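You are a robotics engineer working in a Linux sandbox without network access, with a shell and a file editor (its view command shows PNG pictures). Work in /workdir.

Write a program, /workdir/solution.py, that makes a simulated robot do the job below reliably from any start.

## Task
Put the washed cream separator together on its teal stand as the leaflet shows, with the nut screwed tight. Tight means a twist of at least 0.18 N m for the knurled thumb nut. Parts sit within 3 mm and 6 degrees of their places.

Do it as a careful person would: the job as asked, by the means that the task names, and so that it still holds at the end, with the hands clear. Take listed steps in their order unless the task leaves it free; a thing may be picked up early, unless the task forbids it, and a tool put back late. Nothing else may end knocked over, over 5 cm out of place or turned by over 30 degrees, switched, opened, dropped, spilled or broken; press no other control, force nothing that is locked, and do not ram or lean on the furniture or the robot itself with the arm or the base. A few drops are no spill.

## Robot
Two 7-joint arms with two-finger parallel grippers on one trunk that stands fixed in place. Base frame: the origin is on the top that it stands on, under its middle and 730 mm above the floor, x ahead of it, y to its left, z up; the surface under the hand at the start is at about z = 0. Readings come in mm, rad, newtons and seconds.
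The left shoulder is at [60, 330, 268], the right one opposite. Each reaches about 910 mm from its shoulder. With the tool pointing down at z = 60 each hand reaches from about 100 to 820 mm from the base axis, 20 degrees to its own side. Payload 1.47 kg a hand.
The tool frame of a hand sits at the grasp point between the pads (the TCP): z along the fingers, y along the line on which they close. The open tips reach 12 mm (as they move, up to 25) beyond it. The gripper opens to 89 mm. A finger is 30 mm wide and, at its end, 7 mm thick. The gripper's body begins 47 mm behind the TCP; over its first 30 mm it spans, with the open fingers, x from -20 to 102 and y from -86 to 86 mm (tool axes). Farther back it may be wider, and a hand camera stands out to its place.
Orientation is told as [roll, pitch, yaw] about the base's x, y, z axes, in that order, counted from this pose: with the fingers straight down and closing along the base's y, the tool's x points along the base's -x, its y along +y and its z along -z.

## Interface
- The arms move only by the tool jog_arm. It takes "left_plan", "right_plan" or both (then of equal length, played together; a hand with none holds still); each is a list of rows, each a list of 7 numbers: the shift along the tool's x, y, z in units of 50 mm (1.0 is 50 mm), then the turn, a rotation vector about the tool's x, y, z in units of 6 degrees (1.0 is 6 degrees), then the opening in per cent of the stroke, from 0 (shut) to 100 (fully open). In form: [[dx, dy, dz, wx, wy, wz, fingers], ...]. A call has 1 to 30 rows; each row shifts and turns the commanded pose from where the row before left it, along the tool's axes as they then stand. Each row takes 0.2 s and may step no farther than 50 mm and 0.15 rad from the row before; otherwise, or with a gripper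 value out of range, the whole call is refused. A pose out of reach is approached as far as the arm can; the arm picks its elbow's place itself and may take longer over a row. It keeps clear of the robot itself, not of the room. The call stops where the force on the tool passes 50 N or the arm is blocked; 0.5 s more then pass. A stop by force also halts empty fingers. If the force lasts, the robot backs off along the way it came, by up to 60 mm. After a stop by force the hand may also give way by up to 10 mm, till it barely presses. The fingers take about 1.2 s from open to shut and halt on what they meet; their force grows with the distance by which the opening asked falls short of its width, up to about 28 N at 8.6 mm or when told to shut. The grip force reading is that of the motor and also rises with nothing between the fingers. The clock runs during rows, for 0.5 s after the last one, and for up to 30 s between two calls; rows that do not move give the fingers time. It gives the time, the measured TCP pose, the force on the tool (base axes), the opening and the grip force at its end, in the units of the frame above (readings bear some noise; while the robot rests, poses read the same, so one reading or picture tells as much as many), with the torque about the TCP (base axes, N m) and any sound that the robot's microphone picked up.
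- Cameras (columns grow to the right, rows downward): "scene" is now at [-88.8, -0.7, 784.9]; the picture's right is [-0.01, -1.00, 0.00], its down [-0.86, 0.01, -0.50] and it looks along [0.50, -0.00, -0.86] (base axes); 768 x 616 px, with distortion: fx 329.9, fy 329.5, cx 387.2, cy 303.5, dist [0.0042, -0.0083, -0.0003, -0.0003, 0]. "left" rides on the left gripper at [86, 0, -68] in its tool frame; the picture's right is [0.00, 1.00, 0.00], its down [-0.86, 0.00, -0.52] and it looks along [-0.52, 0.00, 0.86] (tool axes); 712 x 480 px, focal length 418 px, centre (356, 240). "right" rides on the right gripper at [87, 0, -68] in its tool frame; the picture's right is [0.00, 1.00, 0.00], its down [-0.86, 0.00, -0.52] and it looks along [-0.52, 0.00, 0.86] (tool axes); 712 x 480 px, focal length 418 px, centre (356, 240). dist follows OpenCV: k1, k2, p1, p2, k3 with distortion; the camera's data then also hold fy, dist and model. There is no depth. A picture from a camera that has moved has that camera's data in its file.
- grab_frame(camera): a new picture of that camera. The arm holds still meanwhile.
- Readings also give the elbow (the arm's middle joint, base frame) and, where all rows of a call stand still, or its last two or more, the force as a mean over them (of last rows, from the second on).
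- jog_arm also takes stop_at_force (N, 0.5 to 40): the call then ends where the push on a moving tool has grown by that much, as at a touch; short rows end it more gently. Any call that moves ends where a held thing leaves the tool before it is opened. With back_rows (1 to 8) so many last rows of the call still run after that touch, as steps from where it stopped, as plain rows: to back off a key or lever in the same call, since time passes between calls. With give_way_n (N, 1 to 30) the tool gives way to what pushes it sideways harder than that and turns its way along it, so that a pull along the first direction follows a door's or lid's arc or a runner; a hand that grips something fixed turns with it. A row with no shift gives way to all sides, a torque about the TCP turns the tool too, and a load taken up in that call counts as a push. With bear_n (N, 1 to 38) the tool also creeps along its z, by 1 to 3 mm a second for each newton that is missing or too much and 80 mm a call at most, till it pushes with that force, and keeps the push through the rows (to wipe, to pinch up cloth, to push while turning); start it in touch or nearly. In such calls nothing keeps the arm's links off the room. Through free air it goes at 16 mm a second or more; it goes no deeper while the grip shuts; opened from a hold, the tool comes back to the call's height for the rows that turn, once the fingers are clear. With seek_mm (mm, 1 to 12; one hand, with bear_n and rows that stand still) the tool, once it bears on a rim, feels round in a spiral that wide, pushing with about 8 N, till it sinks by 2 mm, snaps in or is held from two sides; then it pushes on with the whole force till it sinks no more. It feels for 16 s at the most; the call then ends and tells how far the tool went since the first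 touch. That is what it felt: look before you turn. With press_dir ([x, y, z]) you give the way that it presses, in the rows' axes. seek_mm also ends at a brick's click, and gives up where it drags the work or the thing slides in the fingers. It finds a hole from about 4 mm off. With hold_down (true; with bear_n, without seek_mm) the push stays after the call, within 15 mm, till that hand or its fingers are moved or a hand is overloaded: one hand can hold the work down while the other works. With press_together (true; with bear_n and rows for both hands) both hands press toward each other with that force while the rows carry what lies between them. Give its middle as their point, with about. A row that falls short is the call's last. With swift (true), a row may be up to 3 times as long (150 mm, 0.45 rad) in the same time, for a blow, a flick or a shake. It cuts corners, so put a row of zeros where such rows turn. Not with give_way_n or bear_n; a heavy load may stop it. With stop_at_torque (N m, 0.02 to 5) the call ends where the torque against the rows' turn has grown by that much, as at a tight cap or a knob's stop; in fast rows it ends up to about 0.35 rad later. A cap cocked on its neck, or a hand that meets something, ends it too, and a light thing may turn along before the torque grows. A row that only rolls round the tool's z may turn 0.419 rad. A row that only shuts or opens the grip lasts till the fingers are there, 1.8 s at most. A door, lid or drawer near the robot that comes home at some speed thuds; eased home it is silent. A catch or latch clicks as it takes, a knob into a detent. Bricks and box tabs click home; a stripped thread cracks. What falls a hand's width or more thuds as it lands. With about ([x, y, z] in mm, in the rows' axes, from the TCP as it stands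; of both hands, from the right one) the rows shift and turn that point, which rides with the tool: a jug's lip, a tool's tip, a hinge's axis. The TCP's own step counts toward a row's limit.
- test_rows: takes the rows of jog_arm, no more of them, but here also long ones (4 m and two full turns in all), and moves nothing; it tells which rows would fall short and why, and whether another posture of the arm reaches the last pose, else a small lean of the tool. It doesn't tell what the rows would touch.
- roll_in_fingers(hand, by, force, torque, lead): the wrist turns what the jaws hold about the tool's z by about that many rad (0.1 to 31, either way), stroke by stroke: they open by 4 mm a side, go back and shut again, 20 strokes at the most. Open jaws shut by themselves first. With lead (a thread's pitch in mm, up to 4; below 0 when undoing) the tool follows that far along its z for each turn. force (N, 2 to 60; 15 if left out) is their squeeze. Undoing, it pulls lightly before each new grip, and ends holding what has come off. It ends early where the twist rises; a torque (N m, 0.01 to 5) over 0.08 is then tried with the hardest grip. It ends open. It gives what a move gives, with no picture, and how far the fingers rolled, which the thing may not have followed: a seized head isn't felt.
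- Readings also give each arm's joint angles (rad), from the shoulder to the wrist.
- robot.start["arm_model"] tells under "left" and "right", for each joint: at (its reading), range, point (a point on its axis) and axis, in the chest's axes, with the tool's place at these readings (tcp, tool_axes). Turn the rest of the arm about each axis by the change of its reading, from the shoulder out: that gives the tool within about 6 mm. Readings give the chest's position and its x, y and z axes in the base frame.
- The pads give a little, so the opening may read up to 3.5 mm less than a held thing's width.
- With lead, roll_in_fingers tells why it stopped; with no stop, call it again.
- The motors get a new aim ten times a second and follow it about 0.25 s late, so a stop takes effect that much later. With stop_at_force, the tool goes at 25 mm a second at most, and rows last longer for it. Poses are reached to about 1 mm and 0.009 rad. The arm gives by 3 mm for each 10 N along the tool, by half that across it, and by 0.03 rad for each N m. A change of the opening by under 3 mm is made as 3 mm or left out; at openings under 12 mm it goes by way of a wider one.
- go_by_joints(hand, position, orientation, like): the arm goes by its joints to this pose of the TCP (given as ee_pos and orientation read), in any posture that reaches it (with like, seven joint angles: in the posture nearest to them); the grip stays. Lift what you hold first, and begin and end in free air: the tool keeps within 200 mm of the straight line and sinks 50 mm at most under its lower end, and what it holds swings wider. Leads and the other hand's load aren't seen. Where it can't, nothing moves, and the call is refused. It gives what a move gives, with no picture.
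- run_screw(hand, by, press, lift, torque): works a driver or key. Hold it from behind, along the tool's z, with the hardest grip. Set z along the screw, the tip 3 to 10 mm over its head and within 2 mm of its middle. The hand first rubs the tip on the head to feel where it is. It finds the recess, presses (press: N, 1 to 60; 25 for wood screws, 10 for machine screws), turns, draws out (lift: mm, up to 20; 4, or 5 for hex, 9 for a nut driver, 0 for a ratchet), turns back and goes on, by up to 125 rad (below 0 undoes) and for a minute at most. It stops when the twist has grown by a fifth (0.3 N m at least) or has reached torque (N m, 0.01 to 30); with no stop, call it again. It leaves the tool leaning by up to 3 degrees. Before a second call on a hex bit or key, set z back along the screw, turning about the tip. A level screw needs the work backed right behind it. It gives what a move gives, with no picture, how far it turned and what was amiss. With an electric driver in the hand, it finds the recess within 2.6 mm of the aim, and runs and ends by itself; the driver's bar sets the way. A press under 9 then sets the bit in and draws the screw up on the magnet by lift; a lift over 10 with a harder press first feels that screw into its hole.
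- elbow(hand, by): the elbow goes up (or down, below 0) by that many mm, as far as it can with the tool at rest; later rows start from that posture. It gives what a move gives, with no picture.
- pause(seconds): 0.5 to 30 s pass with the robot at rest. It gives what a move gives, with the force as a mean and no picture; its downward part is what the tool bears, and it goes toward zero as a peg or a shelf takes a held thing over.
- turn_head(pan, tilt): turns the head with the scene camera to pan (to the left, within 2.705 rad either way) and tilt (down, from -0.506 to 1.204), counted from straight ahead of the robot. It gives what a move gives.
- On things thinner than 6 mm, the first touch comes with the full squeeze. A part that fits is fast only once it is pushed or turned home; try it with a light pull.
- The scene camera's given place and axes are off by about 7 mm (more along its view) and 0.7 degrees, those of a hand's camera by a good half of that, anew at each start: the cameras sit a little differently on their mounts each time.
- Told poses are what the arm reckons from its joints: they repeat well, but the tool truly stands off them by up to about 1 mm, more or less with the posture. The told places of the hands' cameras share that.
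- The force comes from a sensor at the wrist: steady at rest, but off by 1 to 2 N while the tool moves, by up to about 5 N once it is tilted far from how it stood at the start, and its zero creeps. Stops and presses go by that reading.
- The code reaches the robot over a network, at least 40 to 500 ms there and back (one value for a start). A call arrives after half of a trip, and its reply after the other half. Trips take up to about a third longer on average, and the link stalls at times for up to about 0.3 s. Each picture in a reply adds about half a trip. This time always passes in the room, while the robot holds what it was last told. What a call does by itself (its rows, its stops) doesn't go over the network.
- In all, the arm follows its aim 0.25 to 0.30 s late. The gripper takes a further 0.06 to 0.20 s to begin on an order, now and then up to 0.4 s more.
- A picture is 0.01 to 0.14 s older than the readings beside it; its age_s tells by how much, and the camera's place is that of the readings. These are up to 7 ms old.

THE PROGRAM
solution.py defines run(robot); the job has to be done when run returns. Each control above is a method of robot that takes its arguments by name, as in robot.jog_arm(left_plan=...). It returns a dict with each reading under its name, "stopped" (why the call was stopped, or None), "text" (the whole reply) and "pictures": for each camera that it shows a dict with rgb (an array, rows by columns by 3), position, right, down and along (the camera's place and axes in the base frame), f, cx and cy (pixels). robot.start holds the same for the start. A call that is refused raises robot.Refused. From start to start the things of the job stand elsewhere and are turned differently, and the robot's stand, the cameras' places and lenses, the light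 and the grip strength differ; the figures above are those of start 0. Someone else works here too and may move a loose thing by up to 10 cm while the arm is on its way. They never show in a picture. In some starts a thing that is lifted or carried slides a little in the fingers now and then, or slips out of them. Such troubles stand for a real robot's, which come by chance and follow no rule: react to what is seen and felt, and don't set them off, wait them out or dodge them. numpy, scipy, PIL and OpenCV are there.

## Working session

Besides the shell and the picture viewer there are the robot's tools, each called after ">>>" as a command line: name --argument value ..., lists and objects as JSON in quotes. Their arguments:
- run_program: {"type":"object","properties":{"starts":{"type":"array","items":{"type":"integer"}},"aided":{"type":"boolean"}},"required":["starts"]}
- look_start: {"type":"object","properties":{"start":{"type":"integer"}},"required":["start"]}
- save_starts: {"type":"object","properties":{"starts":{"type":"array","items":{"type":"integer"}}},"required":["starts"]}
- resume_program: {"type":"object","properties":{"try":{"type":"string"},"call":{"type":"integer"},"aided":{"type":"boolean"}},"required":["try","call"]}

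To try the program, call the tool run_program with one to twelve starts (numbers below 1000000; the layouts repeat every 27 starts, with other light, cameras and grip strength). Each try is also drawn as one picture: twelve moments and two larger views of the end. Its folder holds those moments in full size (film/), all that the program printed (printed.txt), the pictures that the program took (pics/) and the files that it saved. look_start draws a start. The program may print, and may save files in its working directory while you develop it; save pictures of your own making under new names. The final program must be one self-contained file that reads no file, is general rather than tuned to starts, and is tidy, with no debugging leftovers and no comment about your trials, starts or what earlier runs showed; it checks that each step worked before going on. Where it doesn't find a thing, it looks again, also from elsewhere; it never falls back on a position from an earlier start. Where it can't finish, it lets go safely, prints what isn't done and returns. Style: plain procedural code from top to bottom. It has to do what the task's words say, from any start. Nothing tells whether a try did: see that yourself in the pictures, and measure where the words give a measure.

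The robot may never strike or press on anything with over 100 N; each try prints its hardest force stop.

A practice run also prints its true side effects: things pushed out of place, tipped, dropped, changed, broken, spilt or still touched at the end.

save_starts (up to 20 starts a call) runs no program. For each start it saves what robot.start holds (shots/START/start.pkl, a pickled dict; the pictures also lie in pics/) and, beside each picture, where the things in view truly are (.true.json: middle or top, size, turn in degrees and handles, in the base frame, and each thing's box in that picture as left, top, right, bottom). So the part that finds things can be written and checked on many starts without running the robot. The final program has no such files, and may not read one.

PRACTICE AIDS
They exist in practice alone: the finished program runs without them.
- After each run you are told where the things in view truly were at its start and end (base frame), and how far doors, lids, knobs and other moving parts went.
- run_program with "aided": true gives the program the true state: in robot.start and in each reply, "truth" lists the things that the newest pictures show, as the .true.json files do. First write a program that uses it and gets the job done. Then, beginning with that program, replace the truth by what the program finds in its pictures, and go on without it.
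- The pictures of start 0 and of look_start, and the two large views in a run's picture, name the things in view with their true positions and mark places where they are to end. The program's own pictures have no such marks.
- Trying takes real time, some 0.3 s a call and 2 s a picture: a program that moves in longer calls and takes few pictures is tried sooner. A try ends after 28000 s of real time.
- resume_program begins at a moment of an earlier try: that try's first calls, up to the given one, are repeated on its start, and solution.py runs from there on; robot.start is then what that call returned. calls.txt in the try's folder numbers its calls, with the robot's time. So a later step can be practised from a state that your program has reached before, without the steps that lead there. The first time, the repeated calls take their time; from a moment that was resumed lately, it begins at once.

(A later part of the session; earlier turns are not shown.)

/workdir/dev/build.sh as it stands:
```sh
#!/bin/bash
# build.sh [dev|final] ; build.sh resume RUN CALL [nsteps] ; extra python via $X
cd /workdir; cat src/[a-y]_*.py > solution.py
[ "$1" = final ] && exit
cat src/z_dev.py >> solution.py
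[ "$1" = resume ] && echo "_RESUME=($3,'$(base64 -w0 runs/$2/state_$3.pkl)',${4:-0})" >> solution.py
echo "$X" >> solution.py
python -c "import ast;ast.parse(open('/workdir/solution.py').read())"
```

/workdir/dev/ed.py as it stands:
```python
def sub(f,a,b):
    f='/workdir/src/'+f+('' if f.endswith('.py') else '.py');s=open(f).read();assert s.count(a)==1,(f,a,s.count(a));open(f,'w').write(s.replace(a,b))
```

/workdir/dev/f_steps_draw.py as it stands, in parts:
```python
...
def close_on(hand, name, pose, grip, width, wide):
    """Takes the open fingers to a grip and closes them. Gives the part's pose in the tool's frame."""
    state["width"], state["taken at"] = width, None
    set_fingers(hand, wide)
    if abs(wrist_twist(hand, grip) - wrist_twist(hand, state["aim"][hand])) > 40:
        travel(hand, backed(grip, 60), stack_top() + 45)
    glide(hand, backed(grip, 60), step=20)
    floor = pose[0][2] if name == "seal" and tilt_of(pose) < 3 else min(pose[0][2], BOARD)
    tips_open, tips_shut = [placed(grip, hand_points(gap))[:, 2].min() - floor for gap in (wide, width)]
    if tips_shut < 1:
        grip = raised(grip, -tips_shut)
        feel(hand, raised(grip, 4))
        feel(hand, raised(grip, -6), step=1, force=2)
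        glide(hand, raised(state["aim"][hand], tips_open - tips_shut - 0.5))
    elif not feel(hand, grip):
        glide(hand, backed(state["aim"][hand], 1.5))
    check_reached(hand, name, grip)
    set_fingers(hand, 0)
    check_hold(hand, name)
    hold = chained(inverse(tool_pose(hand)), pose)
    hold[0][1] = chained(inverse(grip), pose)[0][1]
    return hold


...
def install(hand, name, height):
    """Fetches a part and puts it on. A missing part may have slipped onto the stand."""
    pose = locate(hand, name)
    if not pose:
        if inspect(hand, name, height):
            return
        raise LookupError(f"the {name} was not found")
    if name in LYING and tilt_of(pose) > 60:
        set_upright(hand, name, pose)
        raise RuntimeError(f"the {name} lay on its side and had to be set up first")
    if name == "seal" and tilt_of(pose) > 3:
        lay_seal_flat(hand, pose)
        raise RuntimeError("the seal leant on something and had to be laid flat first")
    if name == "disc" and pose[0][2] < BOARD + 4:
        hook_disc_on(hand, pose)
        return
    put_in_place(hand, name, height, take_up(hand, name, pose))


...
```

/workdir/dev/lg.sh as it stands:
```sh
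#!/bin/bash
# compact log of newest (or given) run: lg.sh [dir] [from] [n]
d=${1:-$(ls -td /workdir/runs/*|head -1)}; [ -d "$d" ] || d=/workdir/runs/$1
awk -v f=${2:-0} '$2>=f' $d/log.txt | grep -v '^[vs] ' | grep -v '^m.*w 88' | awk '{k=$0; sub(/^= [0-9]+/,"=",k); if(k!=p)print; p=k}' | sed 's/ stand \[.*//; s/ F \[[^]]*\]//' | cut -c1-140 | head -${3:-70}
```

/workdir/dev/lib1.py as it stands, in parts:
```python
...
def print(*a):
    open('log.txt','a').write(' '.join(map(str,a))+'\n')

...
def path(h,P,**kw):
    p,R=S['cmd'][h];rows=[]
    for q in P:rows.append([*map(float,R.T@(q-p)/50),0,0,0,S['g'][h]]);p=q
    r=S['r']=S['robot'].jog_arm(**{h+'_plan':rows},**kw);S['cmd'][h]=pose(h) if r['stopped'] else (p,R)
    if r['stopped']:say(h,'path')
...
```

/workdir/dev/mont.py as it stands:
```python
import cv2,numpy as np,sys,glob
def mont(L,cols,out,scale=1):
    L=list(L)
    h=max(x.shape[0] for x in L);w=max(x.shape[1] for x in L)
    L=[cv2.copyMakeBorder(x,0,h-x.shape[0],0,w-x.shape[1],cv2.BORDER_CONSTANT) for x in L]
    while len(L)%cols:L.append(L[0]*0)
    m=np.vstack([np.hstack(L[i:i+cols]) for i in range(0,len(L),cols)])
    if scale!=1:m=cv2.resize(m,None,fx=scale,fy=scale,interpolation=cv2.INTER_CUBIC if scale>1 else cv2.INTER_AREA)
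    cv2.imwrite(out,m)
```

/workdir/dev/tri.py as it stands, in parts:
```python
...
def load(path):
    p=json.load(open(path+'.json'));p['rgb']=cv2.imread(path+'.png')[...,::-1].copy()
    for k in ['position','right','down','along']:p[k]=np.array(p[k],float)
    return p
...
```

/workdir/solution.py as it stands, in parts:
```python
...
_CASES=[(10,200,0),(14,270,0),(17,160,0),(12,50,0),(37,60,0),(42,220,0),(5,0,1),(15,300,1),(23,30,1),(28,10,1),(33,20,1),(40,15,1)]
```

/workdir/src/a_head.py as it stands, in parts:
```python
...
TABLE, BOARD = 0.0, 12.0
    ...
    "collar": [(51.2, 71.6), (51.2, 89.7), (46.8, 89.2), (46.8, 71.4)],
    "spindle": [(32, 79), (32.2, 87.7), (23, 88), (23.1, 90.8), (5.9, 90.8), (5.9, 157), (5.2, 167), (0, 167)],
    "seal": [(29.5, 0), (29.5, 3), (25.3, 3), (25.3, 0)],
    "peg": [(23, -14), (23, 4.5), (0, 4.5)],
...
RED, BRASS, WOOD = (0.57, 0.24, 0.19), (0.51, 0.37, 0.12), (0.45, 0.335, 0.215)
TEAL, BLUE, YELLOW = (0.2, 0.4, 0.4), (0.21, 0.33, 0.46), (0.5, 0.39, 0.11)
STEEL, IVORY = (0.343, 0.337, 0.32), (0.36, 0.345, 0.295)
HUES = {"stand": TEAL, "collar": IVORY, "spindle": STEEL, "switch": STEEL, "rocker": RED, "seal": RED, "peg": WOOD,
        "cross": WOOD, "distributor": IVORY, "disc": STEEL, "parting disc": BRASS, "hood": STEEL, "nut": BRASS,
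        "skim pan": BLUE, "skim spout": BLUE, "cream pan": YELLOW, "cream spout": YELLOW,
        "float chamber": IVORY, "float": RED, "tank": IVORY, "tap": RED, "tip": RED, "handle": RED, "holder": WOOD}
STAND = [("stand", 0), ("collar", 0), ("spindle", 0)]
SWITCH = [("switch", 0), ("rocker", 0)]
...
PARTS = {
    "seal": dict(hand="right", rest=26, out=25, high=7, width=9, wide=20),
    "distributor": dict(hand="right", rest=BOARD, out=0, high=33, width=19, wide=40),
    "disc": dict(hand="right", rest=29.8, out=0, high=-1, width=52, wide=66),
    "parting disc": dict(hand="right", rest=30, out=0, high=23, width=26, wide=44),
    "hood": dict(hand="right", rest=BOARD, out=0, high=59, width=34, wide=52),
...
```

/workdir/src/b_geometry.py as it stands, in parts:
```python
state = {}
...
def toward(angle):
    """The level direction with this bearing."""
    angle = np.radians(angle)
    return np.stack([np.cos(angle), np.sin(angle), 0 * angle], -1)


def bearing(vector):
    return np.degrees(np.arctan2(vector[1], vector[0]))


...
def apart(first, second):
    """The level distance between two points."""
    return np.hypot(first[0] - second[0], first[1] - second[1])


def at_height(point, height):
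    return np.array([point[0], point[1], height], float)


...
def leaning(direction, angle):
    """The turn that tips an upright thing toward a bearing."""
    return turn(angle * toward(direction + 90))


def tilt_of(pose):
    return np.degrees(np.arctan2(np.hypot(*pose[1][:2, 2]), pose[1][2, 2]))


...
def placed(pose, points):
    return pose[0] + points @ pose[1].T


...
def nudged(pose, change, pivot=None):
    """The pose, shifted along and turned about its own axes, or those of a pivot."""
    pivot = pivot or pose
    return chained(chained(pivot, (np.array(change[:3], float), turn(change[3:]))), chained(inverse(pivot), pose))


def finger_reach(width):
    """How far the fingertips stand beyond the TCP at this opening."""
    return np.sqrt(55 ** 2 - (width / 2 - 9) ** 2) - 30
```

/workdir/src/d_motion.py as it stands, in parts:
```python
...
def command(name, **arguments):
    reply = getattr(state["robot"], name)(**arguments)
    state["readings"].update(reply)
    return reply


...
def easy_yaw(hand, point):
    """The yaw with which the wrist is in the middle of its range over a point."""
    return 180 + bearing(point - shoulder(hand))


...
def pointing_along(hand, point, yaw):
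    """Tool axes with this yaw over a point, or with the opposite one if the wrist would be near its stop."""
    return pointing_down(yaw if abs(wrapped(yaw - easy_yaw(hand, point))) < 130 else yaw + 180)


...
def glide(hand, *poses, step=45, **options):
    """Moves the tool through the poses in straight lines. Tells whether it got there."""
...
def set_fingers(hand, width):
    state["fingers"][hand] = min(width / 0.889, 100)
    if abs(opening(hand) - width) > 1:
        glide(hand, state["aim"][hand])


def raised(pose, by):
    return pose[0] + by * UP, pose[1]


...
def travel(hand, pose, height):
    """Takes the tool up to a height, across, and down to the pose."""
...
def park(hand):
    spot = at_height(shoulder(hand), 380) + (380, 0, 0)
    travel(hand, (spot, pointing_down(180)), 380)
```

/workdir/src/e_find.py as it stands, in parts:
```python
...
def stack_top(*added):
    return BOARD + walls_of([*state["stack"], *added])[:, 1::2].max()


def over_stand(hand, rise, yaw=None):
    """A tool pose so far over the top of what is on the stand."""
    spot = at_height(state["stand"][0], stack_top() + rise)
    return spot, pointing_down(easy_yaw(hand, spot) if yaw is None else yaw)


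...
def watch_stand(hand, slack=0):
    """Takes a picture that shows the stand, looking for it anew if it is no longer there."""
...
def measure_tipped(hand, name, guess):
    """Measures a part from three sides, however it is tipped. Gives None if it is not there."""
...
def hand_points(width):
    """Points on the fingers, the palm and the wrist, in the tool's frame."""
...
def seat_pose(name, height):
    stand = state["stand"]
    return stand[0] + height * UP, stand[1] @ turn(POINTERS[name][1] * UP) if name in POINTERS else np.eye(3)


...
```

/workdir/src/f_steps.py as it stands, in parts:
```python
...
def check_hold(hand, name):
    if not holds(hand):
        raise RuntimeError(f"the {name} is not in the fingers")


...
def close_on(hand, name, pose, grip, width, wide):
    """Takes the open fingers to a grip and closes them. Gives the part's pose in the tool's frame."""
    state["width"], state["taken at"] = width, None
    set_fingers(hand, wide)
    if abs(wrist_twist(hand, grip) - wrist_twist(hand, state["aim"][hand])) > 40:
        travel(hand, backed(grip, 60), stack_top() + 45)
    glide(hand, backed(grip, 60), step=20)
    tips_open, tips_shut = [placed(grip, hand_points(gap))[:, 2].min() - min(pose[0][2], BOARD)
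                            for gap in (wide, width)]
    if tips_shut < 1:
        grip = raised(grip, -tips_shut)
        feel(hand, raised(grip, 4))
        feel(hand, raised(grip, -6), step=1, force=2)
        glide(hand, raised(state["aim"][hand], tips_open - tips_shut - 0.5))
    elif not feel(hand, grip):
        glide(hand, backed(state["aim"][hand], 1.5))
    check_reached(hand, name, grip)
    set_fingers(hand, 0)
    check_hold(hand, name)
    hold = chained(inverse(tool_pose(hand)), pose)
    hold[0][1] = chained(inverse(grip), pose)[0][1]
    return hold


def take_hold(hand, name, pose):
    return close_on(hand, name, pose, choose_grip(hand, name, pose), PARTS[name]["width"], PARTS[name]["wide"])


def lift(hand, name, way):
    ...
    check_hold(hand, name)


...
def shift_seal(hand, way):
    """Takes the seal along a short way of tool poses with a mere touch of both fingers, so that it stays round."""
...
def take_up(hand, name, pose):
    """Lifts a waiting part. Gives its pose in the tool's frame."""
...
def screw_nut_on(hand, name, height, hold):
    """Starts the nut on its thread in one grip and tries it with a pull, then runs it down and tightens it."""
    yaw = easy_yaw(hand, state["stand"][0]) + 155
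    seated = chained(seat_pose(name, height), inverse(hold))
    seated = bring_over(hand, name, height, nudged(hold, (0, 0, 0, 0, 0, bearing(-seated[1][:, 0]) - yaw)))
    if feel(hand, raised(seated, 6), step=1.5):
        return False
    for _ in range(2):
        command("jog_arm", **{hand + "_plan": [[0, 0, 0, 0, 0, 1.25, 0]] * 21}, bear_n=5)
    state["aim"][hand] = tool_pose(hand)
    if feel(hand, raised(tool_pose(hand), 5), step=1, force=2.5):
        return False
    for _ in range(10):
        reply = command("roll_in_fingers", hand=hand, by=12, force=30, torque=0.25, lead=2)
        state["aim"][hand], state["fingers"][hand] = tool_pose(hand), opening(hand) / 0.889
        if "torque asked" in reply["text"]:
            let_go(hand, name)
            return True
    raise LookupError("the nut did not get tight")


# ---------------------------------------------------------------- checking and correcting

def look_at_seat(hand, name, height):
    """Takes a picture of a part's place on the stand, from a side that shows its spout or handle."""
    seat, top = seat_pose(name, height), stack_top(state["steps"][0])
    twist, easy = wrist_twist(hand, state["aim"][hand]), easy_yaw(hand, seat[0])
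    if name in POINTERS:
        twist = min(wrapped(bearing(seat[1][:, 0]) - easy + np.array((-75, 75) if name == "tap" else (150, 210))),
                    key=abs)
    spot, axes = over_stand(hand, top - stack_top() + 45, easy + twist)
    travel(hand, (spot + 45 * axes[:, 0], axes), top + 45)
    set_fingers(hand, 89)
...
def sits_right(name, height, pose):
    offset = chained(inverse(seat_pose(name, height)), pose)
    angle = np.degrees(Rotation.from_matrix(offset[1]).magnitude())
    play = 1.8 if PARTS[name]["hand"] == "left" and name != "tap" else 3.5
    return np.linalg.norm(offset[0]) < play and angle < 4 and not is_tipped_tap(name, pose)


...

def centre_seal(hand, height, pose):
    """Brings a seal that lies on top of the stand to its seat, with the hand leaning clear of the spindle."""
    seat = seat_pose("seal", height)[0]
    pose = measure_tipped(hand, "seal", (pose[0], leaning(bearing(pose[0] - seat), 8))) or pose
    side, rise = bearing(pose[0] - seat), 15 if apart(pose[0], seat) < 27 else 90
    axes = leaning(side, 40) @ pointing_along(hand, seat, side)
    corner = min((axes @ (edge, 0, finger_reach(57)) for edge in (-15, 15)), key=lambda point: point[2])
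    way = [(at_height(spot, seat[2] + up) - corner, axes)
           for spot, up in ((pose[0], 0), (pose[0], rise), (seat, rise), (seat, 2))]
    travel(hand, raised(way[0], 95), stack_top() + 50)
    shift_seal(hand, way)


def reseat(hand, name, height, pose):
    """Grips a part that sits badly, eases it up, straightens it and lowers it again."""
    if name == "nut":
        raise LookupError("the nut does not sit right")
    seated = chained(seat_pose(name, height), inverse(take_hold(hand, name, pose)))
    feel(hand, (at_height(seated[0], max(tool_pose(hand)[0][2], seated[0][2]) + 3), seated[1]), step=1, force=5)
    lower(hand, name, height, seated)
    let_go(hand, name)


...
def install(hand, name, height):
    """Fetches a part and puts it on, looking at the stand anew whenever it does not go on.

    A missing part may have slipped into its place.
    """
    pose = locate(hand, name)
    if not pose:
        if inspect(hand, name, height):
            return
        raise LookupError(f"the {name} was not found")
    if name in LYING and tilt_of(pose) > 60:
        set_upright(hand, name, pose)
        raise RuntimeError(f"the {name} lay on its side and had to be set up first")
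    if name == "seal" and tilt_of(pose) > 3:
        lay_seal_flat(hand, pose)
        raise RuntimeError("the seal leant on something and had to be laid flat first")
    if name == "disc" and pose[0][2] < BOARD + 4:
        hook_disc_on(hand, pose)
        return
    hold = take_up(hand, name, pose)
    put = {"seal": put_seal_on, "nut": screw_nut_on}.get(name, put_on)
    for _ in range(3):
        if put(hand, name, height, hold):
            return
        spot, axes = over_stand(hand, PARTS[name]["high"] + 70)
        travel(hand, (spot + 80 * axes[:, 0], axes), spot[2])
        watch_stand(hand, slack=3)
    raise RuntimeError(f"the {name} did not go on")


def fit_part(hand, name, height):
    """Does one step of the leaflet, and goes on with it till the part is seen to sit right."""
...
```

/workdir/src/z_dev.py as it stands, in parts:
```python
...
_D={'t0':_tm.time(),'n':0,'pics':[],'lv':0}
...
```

>>> resume_program --try "076_start5015" --call 56 --aided true

```text
start 5015: the program ran to its end; ended at 591 s after 343 calls; force stops 0; side effects: none; picture: runs/084_start5015/film.png
truly, at the start (base frame, mm): separator stand middle [432.0, -80.0, 96.0], turned 137.0 degrees; rubber bowl seal middle [644.0, -73.0, 28.0], turned 137.0 degrees; milk distributor middle [709.0, -133.0, 35.0], turned 137.0 degrees; cone disc middle [773.0, -193.0, 36.0], turned 137.0 degrees; cone disc middle [837.0, -253.0, 36.0], turned 137.0 degrees; cone disc middle [573.0, -150.0, 36.0], turned 137.0 degrees; cone disc middle [637.0, -210.0, 36.0], turned 137.0 degrees; cone disc middle [701.0, -270.0, 36.0], turned 137.0 degrees; cone disc middle [501.0, -226.0, 36.0], turned 137.0 degrees; cone disc middle [565.0, -286.0, 36.0], turned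 137.0 degrees; cone disc middle [630.0, -346.0, 36.0], turned 137.0 degrees; brass parting disc middle [694.0, -406.0, 44.0], turned 137.0 degrees; bowl hood middle [766.0, -330.0, 45.0], turned 137.0 degrees; skim milk pan middle [260.0, 6.0, 41.0], turned -43.0 degrees; cream pan middle [372.0, 107.0, 30.0], turned -23.0 degrees; float chamber middle [250.0, 296.0, 32.0], turned 137.0 degrees
truly, at the end (base frame, mm): separator stand middle [432.0, -80.0, 96.0], turned 137.0 degrees; rubber bowl seal middle [431.0, -80.0, 102.0], turned -53.0 degrees; milk distributor middle [709.0, -133.0, 35.0], turned 137.0 degrees; cone disc middle [773.0, -193.0, 36.0], turned 137.0 degrees; cone disc middle [837.0, -253.0, 36.0], turned 137.0 degrees; cone disc middle [573.0, -150.0, 36.0], turned 137.0 degrees; cone disc middle [637.0, -210.0, 36.0], turned 137.0 degrees; cone disc middle [701.0, -270.0, 36.0], turned 137.0 degrees; cone disc middle [501.0, -226.0, 36.0], turned 137.0 degrees; cone disc middle [565.0, -286.0, 36.0], turned 137.0 degrees; cone disc middle [630.0, -346.0, 36.0], turned 137.0 degrees; brass parting disc middle [694.0, -406.0, 44.0], turned 137.0 degrees; bowl hood middle [766.0, -330.0, 45.0], turned 137.0 degrees; skim milk pan middle [260.0, 6.0, 41.0], turned -43.0 degrees; cream pan middle [372.0, 107.0, 30.0], turned -23.0 degrees; float chamber middle [250.0, 296.0, 32.0], turned 137.0 degrees
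(10, 200, 0) call 60 ([-8.0, -4.0], [98.0, 108.0], 6, [432.0, -80.0]) -> 26 ([1.0, 1.0], [100.0, 103.0], 0, [432.0, -80.0])
(14, 270, 0) call 100 ([0.0, -15.0], [93.0, 112.0], 11, [432.0, -80.0]) -> 27 ([0.0, -1.0], [100.0, 103.0], 0, [432.0, -80.0])
(17, 160, 0) call 141 ([-16.0, 5.0], [86.0, 118.0], 21, [432.0, -80.0]) -> 25 ([0.0, 0.0], [100.0, 103.0], 0, [432.0, -80.0])
(12, 50, 0) call 180 ([10.0, 10.0], [95.0, 110.0], 10, [432.0, -80.0]) -> 28 ([1.0, 1.0], [100.0, 103.0], 0, [432.0, -80.0])
(37, 60, 0) call 222 ([1.0, 1.0], [100.0, 106.0], 2, [432.0, -80.0]) -> 6 ([1.0, 1.0], [100.0, 106.0], 2, [432.0, -80.0])
(42, 220, 0) call 242 ([-2.0, 2.0], [100.0, 107.0], 3, [432.0, -80.0]) -> 6 ([-2.0, 2.0], [100.0, 107.0], 3, [432.0, -80.0])
(5, 0, 1) call 262 ([0.0, 0.0], [100.0, 103.0], 0, [432.0, -80.0]) -> 5 ([0.0, 0.0], [100.0, 103.0], 0, [432.0, -80.0])
(15, 300, 1) call 281 ([0.0, 0.0], [100.0, 103.0], 0, [432.0, -80.0]) -> 5 ([0.0, 0.0], [100.0, 103.0], 0, [432.0, -80.0])
(23, 30, 1) call 300 ([0.0, -1.0], [100.0, 103.0], 0, [432.0, -80.0]) -> 5 ([0.0, -1.0], [100.0, 103.0], 0, [432.0, -80.0])
(28, 10, 1) call 319 ([0.0, -1.0], [100.0, 103.0], 0, [432.0, -80.0]) -> 5 ([0.0, -1.0], [100.0, 103.0], 0, [432.0, -80.0])
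(33, 20, 1) call 338 ([0.0, 0.0], [100.0, 103.0], 0, [432.0, -80.0]) -> 5 ([0.0, 0.0], [100.0, 103.0], 0, [432.0, -80.0])
(40, 15, 1) call 357 ([-1.0, 0.0], [100.0, 103.0], 0, [432.0, -80.0]) -> 5 ([-1.0, 0.0], [100.0, 103.0], 0, [432.0, -80.0])
```

```bash
cd /workdir && dev/lg.sh 084_start5015 209 60 | grep -v 'w 6[23]\.' | cut -c1-100 | head -48; grep -h -B3 '^\* [0-9]* inspect' runs/0[4-7]*/log.txt | grep -A3 '^= [0-9]* seal' | grep -v '^s\|^--' | paste - - | sed 's/ y-*[0-9]* stand/ /; s/z\[12, 179\] t0 y[0-9]*//' | cut -c1-120 | head -50
```

```text
= 209 seal [433, -79, 102] z[100, 103] t0 y-57
m 213 jog_ <433.0 -78.0 220.8 t40.1 y-120.1> w 67.90 0.10
m 214 jog_ <433.1 -78.2 127.2 t40.1 y-120.1> w 67.90 0.00
m 216 jog_ <433.1 -78.1 127.3 t40.1 y-120.1> w 58.50 0.80
m 218 jog_ <433.1 -78.1 127.3 t40.1 y-120.1> w 58.50 2.20
m 219 jog_ <452.2 -45.5 132.2 t40.1 y-120.1> w 57.30 0.20
m 220 jog_ <451.7 -46.1 131.1 t40.2 y-120.0> w 67.90 0.10
m 221 jog_ <451.4 -46.5 206.8 t39.9 y-120.0> w 67.90 0.10
= 222 seal [433, -79, 103] z[100, 106] t2 y-57
# 222 seal 88 clock 409.20 wall 287 cpu 6
m 223 jog_ <451.0 -46.1 224.7 t40.0 y-119.9> w 67.90 0.00
m 224 go_b <456.2 -42.3 223.8 t0.2 y-122.2> w 67.90 0.20
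= 226 seal [433, -79, 103] z[100, 106] t2 y-57
* 226 inspect <0.3 0.2 0.0 t0.0 y0.0> 0.76
= 228 seal [433, -79, 103] z[100, 106] t2 y-57
* 228 inspect <0.2 0.2 0.0 t0.0 y0.0> 0.71
x 228 sits_right True
d 228 fit_part
= 229 seal [433, -79, 103] z[100, 106] t2 y-57
m 233 jog_ <430.2 -81.6 221.1 t39.9 y-140.0> w 67.90 0.00
m 234 jog_ <430.6 -81.0 127.3 t39.9 y-140.0> w 67.90 0.00
m 236 jog_ <430.6 -81.0 127.2 t39.9 y-140.0> w 58.50 0.70
m 238 jog_ <430.6 -81.0 127.2 t39.9 y-140.0> w 58.50 2.60
m 239 jog_ <398.7 -108.7 131.3 t39.9 y-140.0> w 57.30 0.00
m 240 jog_ <398.5 -108.9 131.2 t39.9 y-140.0> w 67.90 0.00
m 241 jog_ <398.1 -108.6 205.8 t39.9 y-140.0> w 67.90 0.10
= 242 seal [430, -78, 103] z[100, 107] t3 y-56
# 242 seal 88 clock 435.10 wall 315 cpu 7
m 243 jog_ <399.0 -108.6 225.2 t39.9 y-140.0> w 67.90 0.20
m 244 go_b <466.7 -51.1 223.9 t0.3 y-139.4> w 67.90 0.00
= 246 seal [430, -78, 103] z[100, 107] t3 y-56
* 246 inspect <-2.6 0.8 0.0 t0.0 y0.0> 0.70
= 248 seal [430, -78, 103] z[100, 107] t3 y-56
* 248 inspect <-2.6 1.0 0.0 t0.0 y0.0> 0.71
x 248 sits_right True
d 248 fit_part
= 249 seal [430, -78, 103] z[100, 107] t3 y-56
m 253 jog_ <435.0 -79.3 220.7 t39.8 y179.8> w 67.90 0.00
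m 254 jog_ <434.3 -79.4 127.5 t39.9 y179.8> w 67.90 0.00
m 256 jog_ <434.3 -79.4 127.5 t39.8 y179.9> w 58.10 0.10
m 258 jog_ <434.3 -79.4 127.4 t39.8 y179.9> w 58.10 2.10
m 259 jog_ <439.2 -79.5 218.2 t39.8 y179.9> w 56.90 0.10
m 260 jog_ <439.1 -79.5 218.1 t39.8 y179.9> w 67.90 0.00
m 261 jog_ <439.0 -79.5 292.9 t39.7 y179.7> w 67.90 0.10
= 262 seal [432, -80, 102] z[100, 103] t0 y-56
# 262 seal 88 clock 460.20 wall 345 cpu 7
m 263 go_b <477.4 -79.3 224.3 t0.0 y-179.6> w 67.90 0.00
= 265 seal [432, -80, 102] z[100, 103] t0 y-56
= 60 seal [429, -72, 102] z[100, 103] t0  [429, -73, 96] 	* 60 inspect <0.4 0.9 0.0 t0.0 y0.0> 0.60
= 61 seal [439, -72, 102] z[100, 105] t1  [439, -72, 96] 	* 61 inspect <0.1 -0.5 0.0 t0.0 y0.0> 0.91
= 64 seal [457, -88, 102] z[100, 103] t0  [457, -89, 96] 	* 64 inspect <0.7 0.8 0.0 t0.0 y0.0> 0.76
= 61 seal [447, -94, 102] z[100, 103] t0  [447, -95, 96] 	* 61 inspect <-0.5 0.6 0.0 t0.0 y0.0> 0.79
= 64 seal [444, -60, 102] z[100, 104] t1  [443, -59, 96] 	* 64 inspect <0.1 0.0 0.0 t0.0 y0.0> 0.89
= 61 seal [425, -72, 102] z[100, 103] t0  [425, -73, 96] 	* 61 inspect <0.7 0.7 0.0 t0.0 y0.0> 0.83
= 63 seal [461, -98, 103] z[100, 106] t2  [460, -99, 96] 	* 63 inspect <3.4 2.9 5.0 t0.2 y0.0> 0.81
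= 61 seal [434, -61, 102] z[100, 104] t1  [434, -62, 96] 	* 61 inspect <-0.1 0.3 0.0 t0.0 y0.0> 0.90
= 66 seal [432, -61, 102] z[100, 103] t0  [431, -61, 96] 	* 66 inspect <0.4 0.2 0.0 t0.0 y0.0> 0.82
= 61 seal [459, -99, 102] z[100, 103] t0  [460, -99, 96] 	* 61 inspect <-0.3 0.7 0.0 t0.0 y0.0> 0.85
= 61 seal [418, -64, 102] z[100, 103] t0  [419, -65, 96] 	* 61 inspect <-0.4 0.8 0.0 t0.0 y0.0> 0.87
= 66 seal [424, -69, 102] z[100, 105] t1  [424, -71, 96] 	* 66 inspect <-0.5 1.1 0.0 t0.0 y0.0> 0.85
= 61 seal [440, -87, 102] z[100, 103] t0  [440, -87, 96] 	* 61 inspect <0.0 0.4 0.0 t0.0 y0.0> 0.82
= 61 seal [452, -80, 102] z[100, 103] t0  [453, -80, 96] 	* 61 inspect <-0.6 0.4 0.0 t0.0 y0.0> 0.64
= 60 seal [432, -62, 102] z[100, 103] t0  [432, -62, 96] 	* 60 inspect <0.5 0.1 0.0 t0.0 y0.0> 0.85
= 60 seal [456, -93, 102] z[100, 103] t0  [456, -94, 96] 	* 60 inspect <0.3 0.9 0.0 t0.0 y0.0> 0.64
= 61 seal [425, -70, 102] z[100, 103] t0  [424, -72, 96] 	* 61 inspect <0.6 1.4 0.0 t0.0 y0.0> 0.69
= 65 seal [420, -60, 102] z[100, 103] t0  [419, -61, 96] 	* 65 inspect <0.5 1.0 0.0 t0.0 y0.0> 0.72
= 61 seal [429, -72, 102] z[100, 104] t0  [429, -73, 96] 	* 61 inspect <-0.2 0.9 0.0 t0.0 y0.0> 0.74
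= 60 seal [432, -80, 102] z[100, 103] t0  [432, -80, 96] 	* 60 inspect <-0.7 -0.2 0.0 t0.0 y0.0> 0.77
= 61 seal [434, -60, 102] z[100, 104] t0  [434, -61, 96] 	* 61 inspect <0.3 1.1 0.0 t0.0 y0.0> 0.74
= 60 seal [444, -74, 102] z[100, 104] t1  [444, -75, 96] 	* 60 inspect <0.0 1.1 0.0 t0.0 y0.0> 0.74
= 60 seal [428, -52, 102] z[100, 105] t2  [428, -51, 96] 	* 60 inspect <0.2 -1.2 0.0 t0.0 y0.0> 0.80
= 60 seal [456, -79, 102] z[100, 103] t0  [456, -80, 96] 	* 60 inspect <-0.2 1.1 0.0 t0.0 y0.0> 0.79
= 64 seal [452, -91, 102] z[100, 103] t0  [452, -91, 96] 	* 64 inspect <0.1 0.5 0.0 t0.0 y0.0> 0.85
= 65 seal [424, -68, 102] z[100, 103] t0  [425, -69, 96] 	* 65 inspect <-0.6 1.1 0.0 t0.0 y0.0> 0.85
= 60 seal [458, -94, 102] z[100, 103] t0  [459, -94, 96] 	* 60 inspect <-0.3 0.8 0.0 t0.0 y0.0> 0.78
= 60 seal [466, -106, 102] z[100, 103] t0  [466, -107, 96] 	* 60 inspect <-0.1 1.0 0.0 t0.0 y0.0> 0.72
= 61 seal [457, -101, 102] z[100, 104] t1  [457, -101, 96] 	* 61 inspect <-0.2 -0.3 0.0 t0.0 y0.0> 0.84
= 61 seal [464, -94, 102] z[100, 103] t0  [464, -94, 96] 	* 61 inspect <0.4 0.5 0.0 t0.0 y0.0> 0.76
= 60 seal [418, -64, 102] z[100, 103] t0  [419, -65, 96] 	* 60 inspect <-0.5 0.7 0.0 t0.0 y0.0> 0.81
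= 64 seal [424, -70, 102] z[100, 103] t0  [424, -71, 96] 	* 64 inspect <-0.0 0.9 0.0 t0.0 y0.0> 0.87
= 65 seal [440, -86, 102] z[100, 103] t0  [440, -87, 96] 	* 65 inspect <-0.0 0.9 0.0 t0.0 y0.0> 0.73
= 64 seal [453, -80, 102] z[100, 103] t0  [453, -80, 96] 	* 64 inspect <0.4 0.8 0.0 t0.0 y0.0> 0.75
= 61 seal [432, -62, 102] z[100, 103] t0  [432, -62, 96] 	* 61 inspect <0.1 0.6 0.0 t0.0 y0.0> 0.90
= 66 seal [431, -61, 102] z[100, 103] t0  [431, -61, 96] 	* 66 inspect <-0.4 0.6 0.0 t0.0 y0.0> 0.82
= 59 seal [456, -93, 102] z[100, 103] t0  [456, -94, 96] 	* 59 inspect <0.6 0.9 0.0 t0.0 y0.0> 0.73
= 65 seal [424, -71, 102] z[100, 104] t1  [424, -72, 96] 	* 65 inspect <-0.7 0.1 0.0 t0.0 y0.0> 0.87
= 61 seal [419, -60, 102] z[100, 104] t1  [419, -61, 96] 	* 61 inspect <-0.8 0.8 0.0 t0.0 y0.0> 0.85
= 61 seal [444, -75, 102] z[100, 103] t0  [444, -75, 96] 	* 61 inspect <0.4 0.4 0.0 t0.0 y0.0> 0.77
= 61 seal [427, -51, 102] z[100, 104] t1  [428, -51, 96] 	* 61 inspect <-0.7 0.1 0.0 t0.0 y0.0> 0.74
= 61 seal [457, -79, 102] z[100, 104] t1  [456, -80, 96] 	* 61 inspect <0.2 0.6 0.0 t0.0 y0.0> 0.85
= 61 seal [452, -91, 102] z[100, 103] t0  [452, -91, 96] 	* 61 inspect <-0.0 0.3 0.0 t0.0 y0.0> 0.66
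= 64 seal [428, -51, 102] z[100, 103] t0  [428, -51, 96] 	* 64 inspect <0.2 0.7 0.0 t0.0 y0.0> 0.83
= 64 seal [464, -94, 102] z[100, 103] t0  [464, -94, 96] 	* 64 inspect <0.4 0.9 0.0 t0.0 y0.0> 0.82
= 136 seal [428, -51, 102] z[100, 105] t2  [428, -51, 96] 	* 136 inspect <-0.0 0.0 0.0 t0.0 y0.0> 0.85
= 64 seal [464, -94, 102] z[100, 103] t0  [464, -94, 96] 	* 64 inspect <0.3 0.4 0.0 t0.0 y0.0> 0.84
= 61 seal [433, -79, 102] z[100, 103] t0  [432, -80, 96] 	* 61 inspect <0.4 1.0 0.0 t0.0 y0.0> 0.61
= 61 seal [424, -70, 102] z[100, 105] t1  [424, -71, 96] 	* 61 inspect <-0.4 0.3 0.0 t0.0 y0.0> 0.82
```

```bash
cd /workdir && cat > dev/e.py <<'E'
import sys;sys.path.insert(0,'dev')
from ed import sub
sub('a_head','''    "spindle": [(32, 79), (32.2, 87.7), (23, 88), (23.1, 90.8), (5.9, 90.8), (5.9, 157), (5.2, 167), (0, 167)],
''','''    "bowl base": [(32, 79), (32.2, 87.7), (23, 88), (23.1, 90.8), (5.9, 90.8)],
    "spindle": [(5.9, 90.8), (5.9, 157), (5.2, 167), (0, 167)],
''')
sub('a_head','''HUES = {"stand": TEAL, "collar": IVORY, "spindle": STEEL, "switch": STEEL, "rocker": RED, "seal": RED, "peg": WOOD,
        "cross": WOOD, "distributor": IVORY, "disc": STEEL, "parting disc": BRASS, "hood": STEEL, "nut": BRASS,
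        "skim pan": BLUE, "skim spout": BLUE, "cream pan": YELLOW, "cream spout": YELLOW,
''','''HUES = {"stand": TEAL, "collar": IVORY, "bowl base": STEEL, "spindle": STEEL, "switch": STEEL, "rocker": RED,
        "seal": RED, "peg": WOOD, "cross": WOOD, "distributor": IVORY, "disc": STEEL, "parting disc": BRASS,
        "hood": STEEL, "nut": BRASS, "skim pan": BLUE, "skim spout": BLUE, "cream pan": YELLOW, "cream spout": YELLOW,
''')
sub('a_head','("collar", 0), ("spindle", 0)]','("collar", 0), ("bowl base", 0), ("spindle", 0)]')
sub('f_steps','''    tips_open, tips_shut = [placed(grip, hand_points(gap))[:, 2].min() - min(pose[0][2], BOARD)
                            for gap in (wide, width)]
''','''    floor = pose[0][2] if name == "seal" and tilt_of(pose) < 3 else min(pose[0][2], BOARD)
    tips_open, tips_shut = [placed(grip, hand_points(gap))[:, 2].min() - floor for gap in (wide, width)]
''')
sub('f_steps','''    hold = take_up(hand, name, pose)
    put = {"seal": put_seal_on, "nut": screw_nut_on}.get(name, put_on)
    for _ in range(3):
        if put(hand, name, height, hold):
            return
        spot, axes = over_stand(hand, PARTS[name]["high"] + 70)
        travel(hand, (spot + 80 * axes[:, 0], axes), spot[2])
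        watch_stand(hand, slack=3)
    raise RuntimeError(f"the {name} did not go on")
''','''    put_in_place(hand, name, height, take_up(hand, name, pose))
''')
sub('f_steps','''    raise LookupError("the nut did not get tight")
''','''    raise LookupError("the nut did not get tight")


def put_in_place(hand, name, height, hold):
    """Puts a held part on, looking at the stand anew whenever it does not go on."""
    put = {"seal": put_seal_on, "nut": screw_nut_on}.get(name, put_on)
    for _ in range(3):
        if put(hand, name, height, hold):
            return
        spot, axes = over_stand(hand, PARTS[name]["high"] + 70)
        travel(hand, (spot + 80 * axes[:, 0], axes), spot[2])
        watch_stand(hand, slack=3)
    raise RuntimeError(f"the {name} did not go on")
''')
sub('f_steps','''    """Fetches a part and puts it on, looking at the stand anew whenever it does not go on.

    A missing part may have slipped into its place.
    """
''','''    """Fetches a part and puts it on. A missing part may have slipped onto the stand."""
''')
s=open('src/f_steps.py').read()
a=s.index('def centre_seal');b=s.index('def reseat(')
s=s[:a]+'''def centre_seal(hand, seat, pose):
    """Eases a seal that lies round the spindle over the step, with the hand leaning clear of the spindle."""
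    side = bearing(pose[0] - seat)
    axes = leaning(side, 40) @ pointing_along(hand, seat, side)
    corner = min((axes @ (edge, 0, finger_reach(57)) for edge in (-15, 15)), key=lambda point: point[2])
    way = [(at_height(spot, seat[2] + rise) - corner, axes)
           for spot, rise in ((pose[0], 0), (pose[0], 15), (seat, 15), (seat, 2))]
    travel(hand, raised(way[0], 95), stack_top() + 50)
    shift_seal(hand, way)


def reseat_seal(hand, height, guess):
    """Brings a seal that lies on top of the stand, round the spindle or beside it, to its seat."""
    seat = seat_pose("seal", height)[0]
    pose = measure_tipped(hand, "seal", (guess[0], leaning(bearing(guess[0] - seat), 8))) or guess
    if apart(pose[0], seat) < 24:
        centre_seal(hand, seat, pose)
    else:
        hold = take_hold(hand, "seal", pose)
        lift(hand, "seal", pose[0] - state["stand"][0])
        put_in_place(hand, "seal", height, hold)


'''+s[b:]
open('src/f_steps.py','w').write(s)
sub('f_steps','''    play = 1.8 if PARTS[name]["hand"] == "left" and name != "tap" else 3.5
''','''    play = 1.8 if name == "seal" or PARTS[name]["hand"] == "left" and name != "tap" else 3.5
''')
E
python dev/e.py
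cat > dev/x_seal2.py <<'E'
_loc=locate
_skip=[]
def locate(hand,name):
    if _skip and _skip.pop():return None
    return _loc(hand,name)
def _tr():
    for cam in ('right','scene'):
        T=command('grab_frame',camera=cam).get('truth',[])
        s=[t for t in T if 'seal' in t['name']];b=[t for t in T if 'stand' in t['name']]
        if s and b:return np.subtract(s[0]['centre'],b[0]['centre'])[:2].tolist(),s[0]['foot_top_z'],s[0].get('tilt'),b[0]['centre'][:2]
        park('right')
class _Dropped(Exception):pass
_pso=put_seal_on
def put_seal_on(hand,name,height,hold):
    if not _CASES:return _pso(hand,name,height,hold)
    d,a=_CASES[0]
    side = easy_yaw(hand, state["stand"][0]) - 80
    spot, axes = nudged(over_stand(hand, 12, side + 90), (*-hold[0], 0, 0, 0))
    spot=spot+d*toward(a)
    glide(hand, (at_height(state["aim"][hand][0], spot[2]), axes), (spot, axes), step=30)
    check_hold(hand,name)
    set_fingers(hand,15);command('pause',seconds=1.5)
    raise _Dropped
def assemble():
    state["stack"]=list(STAND);state["fingers"]["right"]=0;state["width"]=9
    state["pegs"]=[("peg",(np.array(_PEG,float),np.eye(3)))]
    try:put_seal_on("right","seal",88,(np.array([0,25,25.]),np.eye(3)))
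    except _Dropped:pass
    while _CASES:
        t=_tr();print(_CASES.pop(0),'call',_D['n'],t)
        if t and t[1][0]>70:_skip.append(1)
        try:fit_part("right","seal",88);break
        except _Dropped:pass
    print('end',_D['n'],_tr())
E
X="$(cat dev/x_seal2.py)
_PEG=(644,-73,26)
_CASES=[(75,17),(39,17),(42,100),(55,17),(37,250),(120,17),(174,17),(31,17),(27,17)]" dev/build.sh resume 077_start5015 20
```

```text
(no output)
```

>>> resume_program --try "076_start5015" --call 48 --aided true

```text
start 5015: the program ran to its end; ended at 1371 s after 373 calls; force stops 0; side effects: none; picture: runs/085_start5015/film.png
truly, at the start (base frame, mm): separator stand middle [432.0, -80.0, 96.0], turned 137.0 degrees; rubber bowl seal middle [644.0, -73.0, 28.0], turned 137.0 degrees; milk distributor middle [709.0, -133.0, 35.0], turned 137.0 degrees; cone disc middle [773.0, -193.0, 36.0], turned 137.0 degrees; cone disc middle [837.0, -253.0, 36.0], turned 137.0 degrees; cone disc middle [573.0, -150.0, 36.0], turned 137.0 degrees; cone disc middle [637.0, -210.0, 36.0], turned 137.0 degrees; cone disc middle [701.0, -270.0, 36.0], turned 137.0 degrees; cone disc middle [501.0, -226.0, 36.0], turned 137.0 degrees; cone disc middle [565.0, -286.0, 36.0], turned 137.0 degrees; cone disc middle [630.0, -346.0, 36.0], turned 137.0 degrees; brass parting disc middle [694.0, -406.0, 44.0], turned 137.0 degrees; bowl hood middle [766.0, -330.0, 45.0], turned 137.0 degrees; skim milk pan middle [260.0, 6.0, 41.0], turned -43.0 degrees; cream pan middle [372.0, 107.0, 30.0], turned -23.0 degrees; float chamber middle [250.0, 296.0, 32.0], turned 137.0 degrees
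truly, at the end (base frame, mm): separator stand middle [432.0, -80.0, 96.0], turned 137.0 degrees; rubber bowl seal middle [578.0, -150.0, 33.0], turned -93.0 degrees; milk distributor middle [709.0, -133.0, 35.0], turned 137.0 degrees; cone disc middle [773.0, -193.0, 36.0], turned 137.0 degrees; cone disc middle [557.0, -144.0, 35.0], turned 124.0 degrees; cone disc middle [639.0, -211.0, 36.0], turned 144.0 degrees; cone disc middle [701.0, -270.0, 36.0], turned 137.0 degrees; cone disc middle [501.0, -226.0, 36.0], turned 137.0 degrees; cone disc middle [565.0, -286.0, 36.0], turned 137.0 degrees; cone disc middle [630.0, -346.0, 36.0], turned 137.0 degrees; brass parting disc middle [694.0, -406.0, 44.0], turned 137.0 degrees; bowl hood middle [766.0, -330.0, 45.0], turned 137.0 degrees; skim milk pan middle [260.0, 6.0, 41.0], turned -43.0 degrees; cream pan middle [372.0, 107.0, 30.0], turned -23.0 degrees; float chamber middle [250.0, 296.0, 32.0], turned 137.0 degrees; milk float middle [494.0, 95.0, 20.0], turned 137.0 degrees
(75, 17) call 24 ([185.0, -81.0], [6.0, 57.0], 142, [432.0, -80.0])
Trying again: the fingers met something on the way to the seal.
Trying again: the fingers met something on the way to the seal.
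Trying again: the fingers met something on the way to the seal.
Trying again: the fingers met something on the way to the seal.
Trying again: the fingers met something on the way to the seal.
Trying again: the fingers met something on the way to the seal.
Trying again: the seal leant on something and had to be laid flat first.
the seal could not be made to sit right
```

```bash
cd /workdir && grep -E '^[t=x!] ' runs/085_start5015/log.txt | awk '{k=$0; sub(/^= [0-9]+/,"=",k); sub(/ stand.*/,"",k); if(k!=p)print; p=k}' | sed 's/ stand \[.*//; s/stopped in row//; s/(right hand): TOUCH//' | grep -v '^= [0-9]* *$' | cut -c1-110 | head -50; python - <<'E'
import pickle,glob,sys
sys.path.insert(0,'dev')
from mont import *
P=pickle.load(open('runs/085_start5015/pics.pkl','rb'))
F=sorted(glob.glob('runs/085_start5015/pics/*.png'));F=[f for f in F if not f.split('/')[-1].startswith('000')]
print(len(P),len(F))
F=F[-len(P):]
I=[i for i,p in enumerate(P) if p['by']=='measure_tipped']
mont([cv2.imread(F[i]) for i in (I[0],I[2],I[-3],I[-1])],2,'dev/a.png',0.8)
E
```

```text
! 22 jog_ <487.7 -39.6 215.3 t0.1 y-136.1> w 15.20 0.10 F [0.1, -0.3, -0.2] heard: thud
= 24 seal [617, -161, 31] z[6, 57] t142 y-70
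x 59 measure_tipped <615.8 -162.2 29.4 t38.0 y-7.0>
! 62 REFUSED go_by_joints it found no way there; nothing moved [647.48 -147.54 224.00]
! 63 jog_ <646.5 -148.5 223.4 t16.8 y-70.6> w 20.30 0.10 F [-1.1, 0.0, -0.2] right hand out of reach, approach
! 64 jog_ <645.7 -148.3 223.6 t16.9 y-70.2> w 20.30 0.10 F [-0.1, 0.2, 0.0] right hand out of reach, approache
! 65 jog_ <644.3 -149.2 220.4 t17.6 y-69.4> w 20.30 0.00 F [0.0, 0.2, -0.1] right hand out of reach, approache
! 66 jog_ <635.9 -154.8 181.5 t22.6 y-60.6> w 20.30 0.00 F [-0.3, 0.3, 0.2] right hand out of reach, approache
! 69 jog_ <635.5 -155.0 184.6 t22.5 y-60.6> w 29.20 0.00 F [-0.1, 0.1, 0.3] right hand out of reach, approache
! 69 put_back
! 70 jog_ <635.0 -155.3 189.3 t22.3 y-60.6> w 29.20 0.10 F [0.0, -0.3, 0.5] right hand out of reach, approache
= 73 seal [617, -161, 31] z[6, 57] t142 y-70
x 104 measure_tipped <615.9 -162.2 29.2 t37.7 y-6.8>
! 107 REFUSED go_by_joints it found no way there; nothing moved [677.13 -139.28 224.00]
! 108 jog_ <666.1 -142.5 223.5 t16.7 y110.1> w 19.50 0.10 F [-0.7, 0.4, 0.1] right hand out of reach, approach
! 109 jog_ <665.4 -143.5 223.4 t16.9 y110.1> w 19.50 0.10 F [0.0, 0.2, 0.3] right hand out of reach, approache
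! 110 jog_ <664.5 -143.4 219.2 t17.4 y109.2> w 19.50 0.10 F [-0.3, 0.4, 0.3] right hand out of reach, approach
! 111 jog_ <661.3 -146.7 195.5 t20.1 y104.6> w 19.50 0.10 F [0.1, 0.3, 0.4] right hand out of reach, approache
! 118 jog_ <619.7 -171.0 45.6 t35.4 y79.4> w 19.50 0.20 F [-0.5, 0.5, 0.5] right hand out of reach, approached
! 120 put_back
! 121 jog_ <618.4 -171.6 85.9 t35.3 y79.4> w 28.90 0.10 F [-0.4, -0.1, 0.7] right hand out of reach, approache
= 124 seal [607, -161, 34] z[6, 63] t134 y-91
x 163 measure_tipped <605.7 -160.7 32.8 t46.1 y8.6>
! 166 REFUSED go_by_joints it found no way there; nothing moved [654.22 -199.95 224.00]
! 167 jog_ <648.4 -189.2 223.6 t27.0 y-63.4> w 19.90 0.00 F [-0.3, 0.6, -1.3] right hand out of reach, approac
! 168 jog_ <647.2 -188.9 223.3 t27.0 y-63.0> w 19.90 0.10 F [0.0, -0.2, -0.9] right hand out of reach, approac
! 169 jog_ <646.5 -189.9 219.0 t27.7 y-62.6> w 19.90 0.10 F [-0.2, -0.2, -1.1] right hand out of reach, approa
! 170 jog_ <631.6 -189.7 153.5 t35.1 y-51.8> w 19.90 0.00 F [-0.1, -0.3, -0.9] right hand out of reach, approa
! 173 jog_ <630.0 -189.8 160.5 t35.1 y-51.8> w 28.90 0.00 F [-0.3, -0.5, -1.1] right hand out of reach, approa
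! 173 put_back
! 174 jog_ <629.1 -190.1 165.4 t35.1 y-51.8> w 28.90 0.10 F [0.0, -0.2, -1.3] right hand out of reach, approac
= 177 seal [607, -161, 34] z[6, 63] t134 y-91
x 216 measure_tipped <605.8 -160.5 32.7 t45.9 y3.1>
! 219 REFUSED go_by_joints it found no way there; nothing moved [647.33 -190.74 224.00]
! 220 jog_ <643.7 -182.1 223.0 t26.8 y-90.3> w 19.50 0.00 F [-0.2, -0.3, -1.1] right hand out of reach, approa
! 221 jog_ <642.6 -182.4 224.2 t26.8 y-89.8> w 19.50 0.00 F [-0.2, -0.3, -0.7] right hand out of reach, approa
! 222 jog_ <641.7 -183.6 219.4 t27.6 y-89.5> w 19.50 0.00 F [-0.6, -0.3, -1.9] right hand out of reach, approa
! 223 jog_ <620.7 -180.8 135.0 t37.6 y-80.5> w 19.50 0.00 F [-0.2, -0.3, -0.7] right hand out of reach, approa
! 226 jog_ <618.9 -180.8 154.5 t37.1 y-80.3> w 28.50 0.10 F [-0.3, -0.4, -1.1] right hand out of reach, approa
! 226 put_back
! 227 jog_ <616.8 -181.0 163.6 t37.2 y-80.4> w 28.50 0.00 F [-0.1, -0.6, -1.1] right hand out of reach, approa
= 230 seal [607, -161, 34] z[6, 63] t134 y-91
x 269 measure_tipped <605.7 -160.6 33.0 t46.1 y3.2>
! 272 REFUSED go_by_joints it found no way there; nothing moved [655.70 -200.85 224.00]
! 273 jog_ <650.2 -190.1 223.7 t26.9 y-58.1> w 19.50 0.10 F [0.2, -0.2, -0.6] right hand out of reach, approac
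! 274 jog_ <649.5 -190.5 222.5 t26.8 y-57.7> w 19.50 0.10 F [0.0, -0.4, -0.6] right hand out of reach, approac
! 275 jog_ <648.5 -190.2 219.6 t27.6 y-57.2> w 19.50 0.00 F [0.0, -0.1, -0.7] right hand out of reach, approac
! 276 jog_ <634.2 -190.4 155.9 t34.6 y-46.3> w 19.50 0.00 F [-0.1, -0.5, -0.5] right hand out of reach, approa
! 279 jog_ <633.4 -191.3 162.9 t34.6 y-46.4> w 28.90 0.10 F [0.1, -0.3, -1.1] right hand out of reach, approac
! 279 put_back
110 110
```

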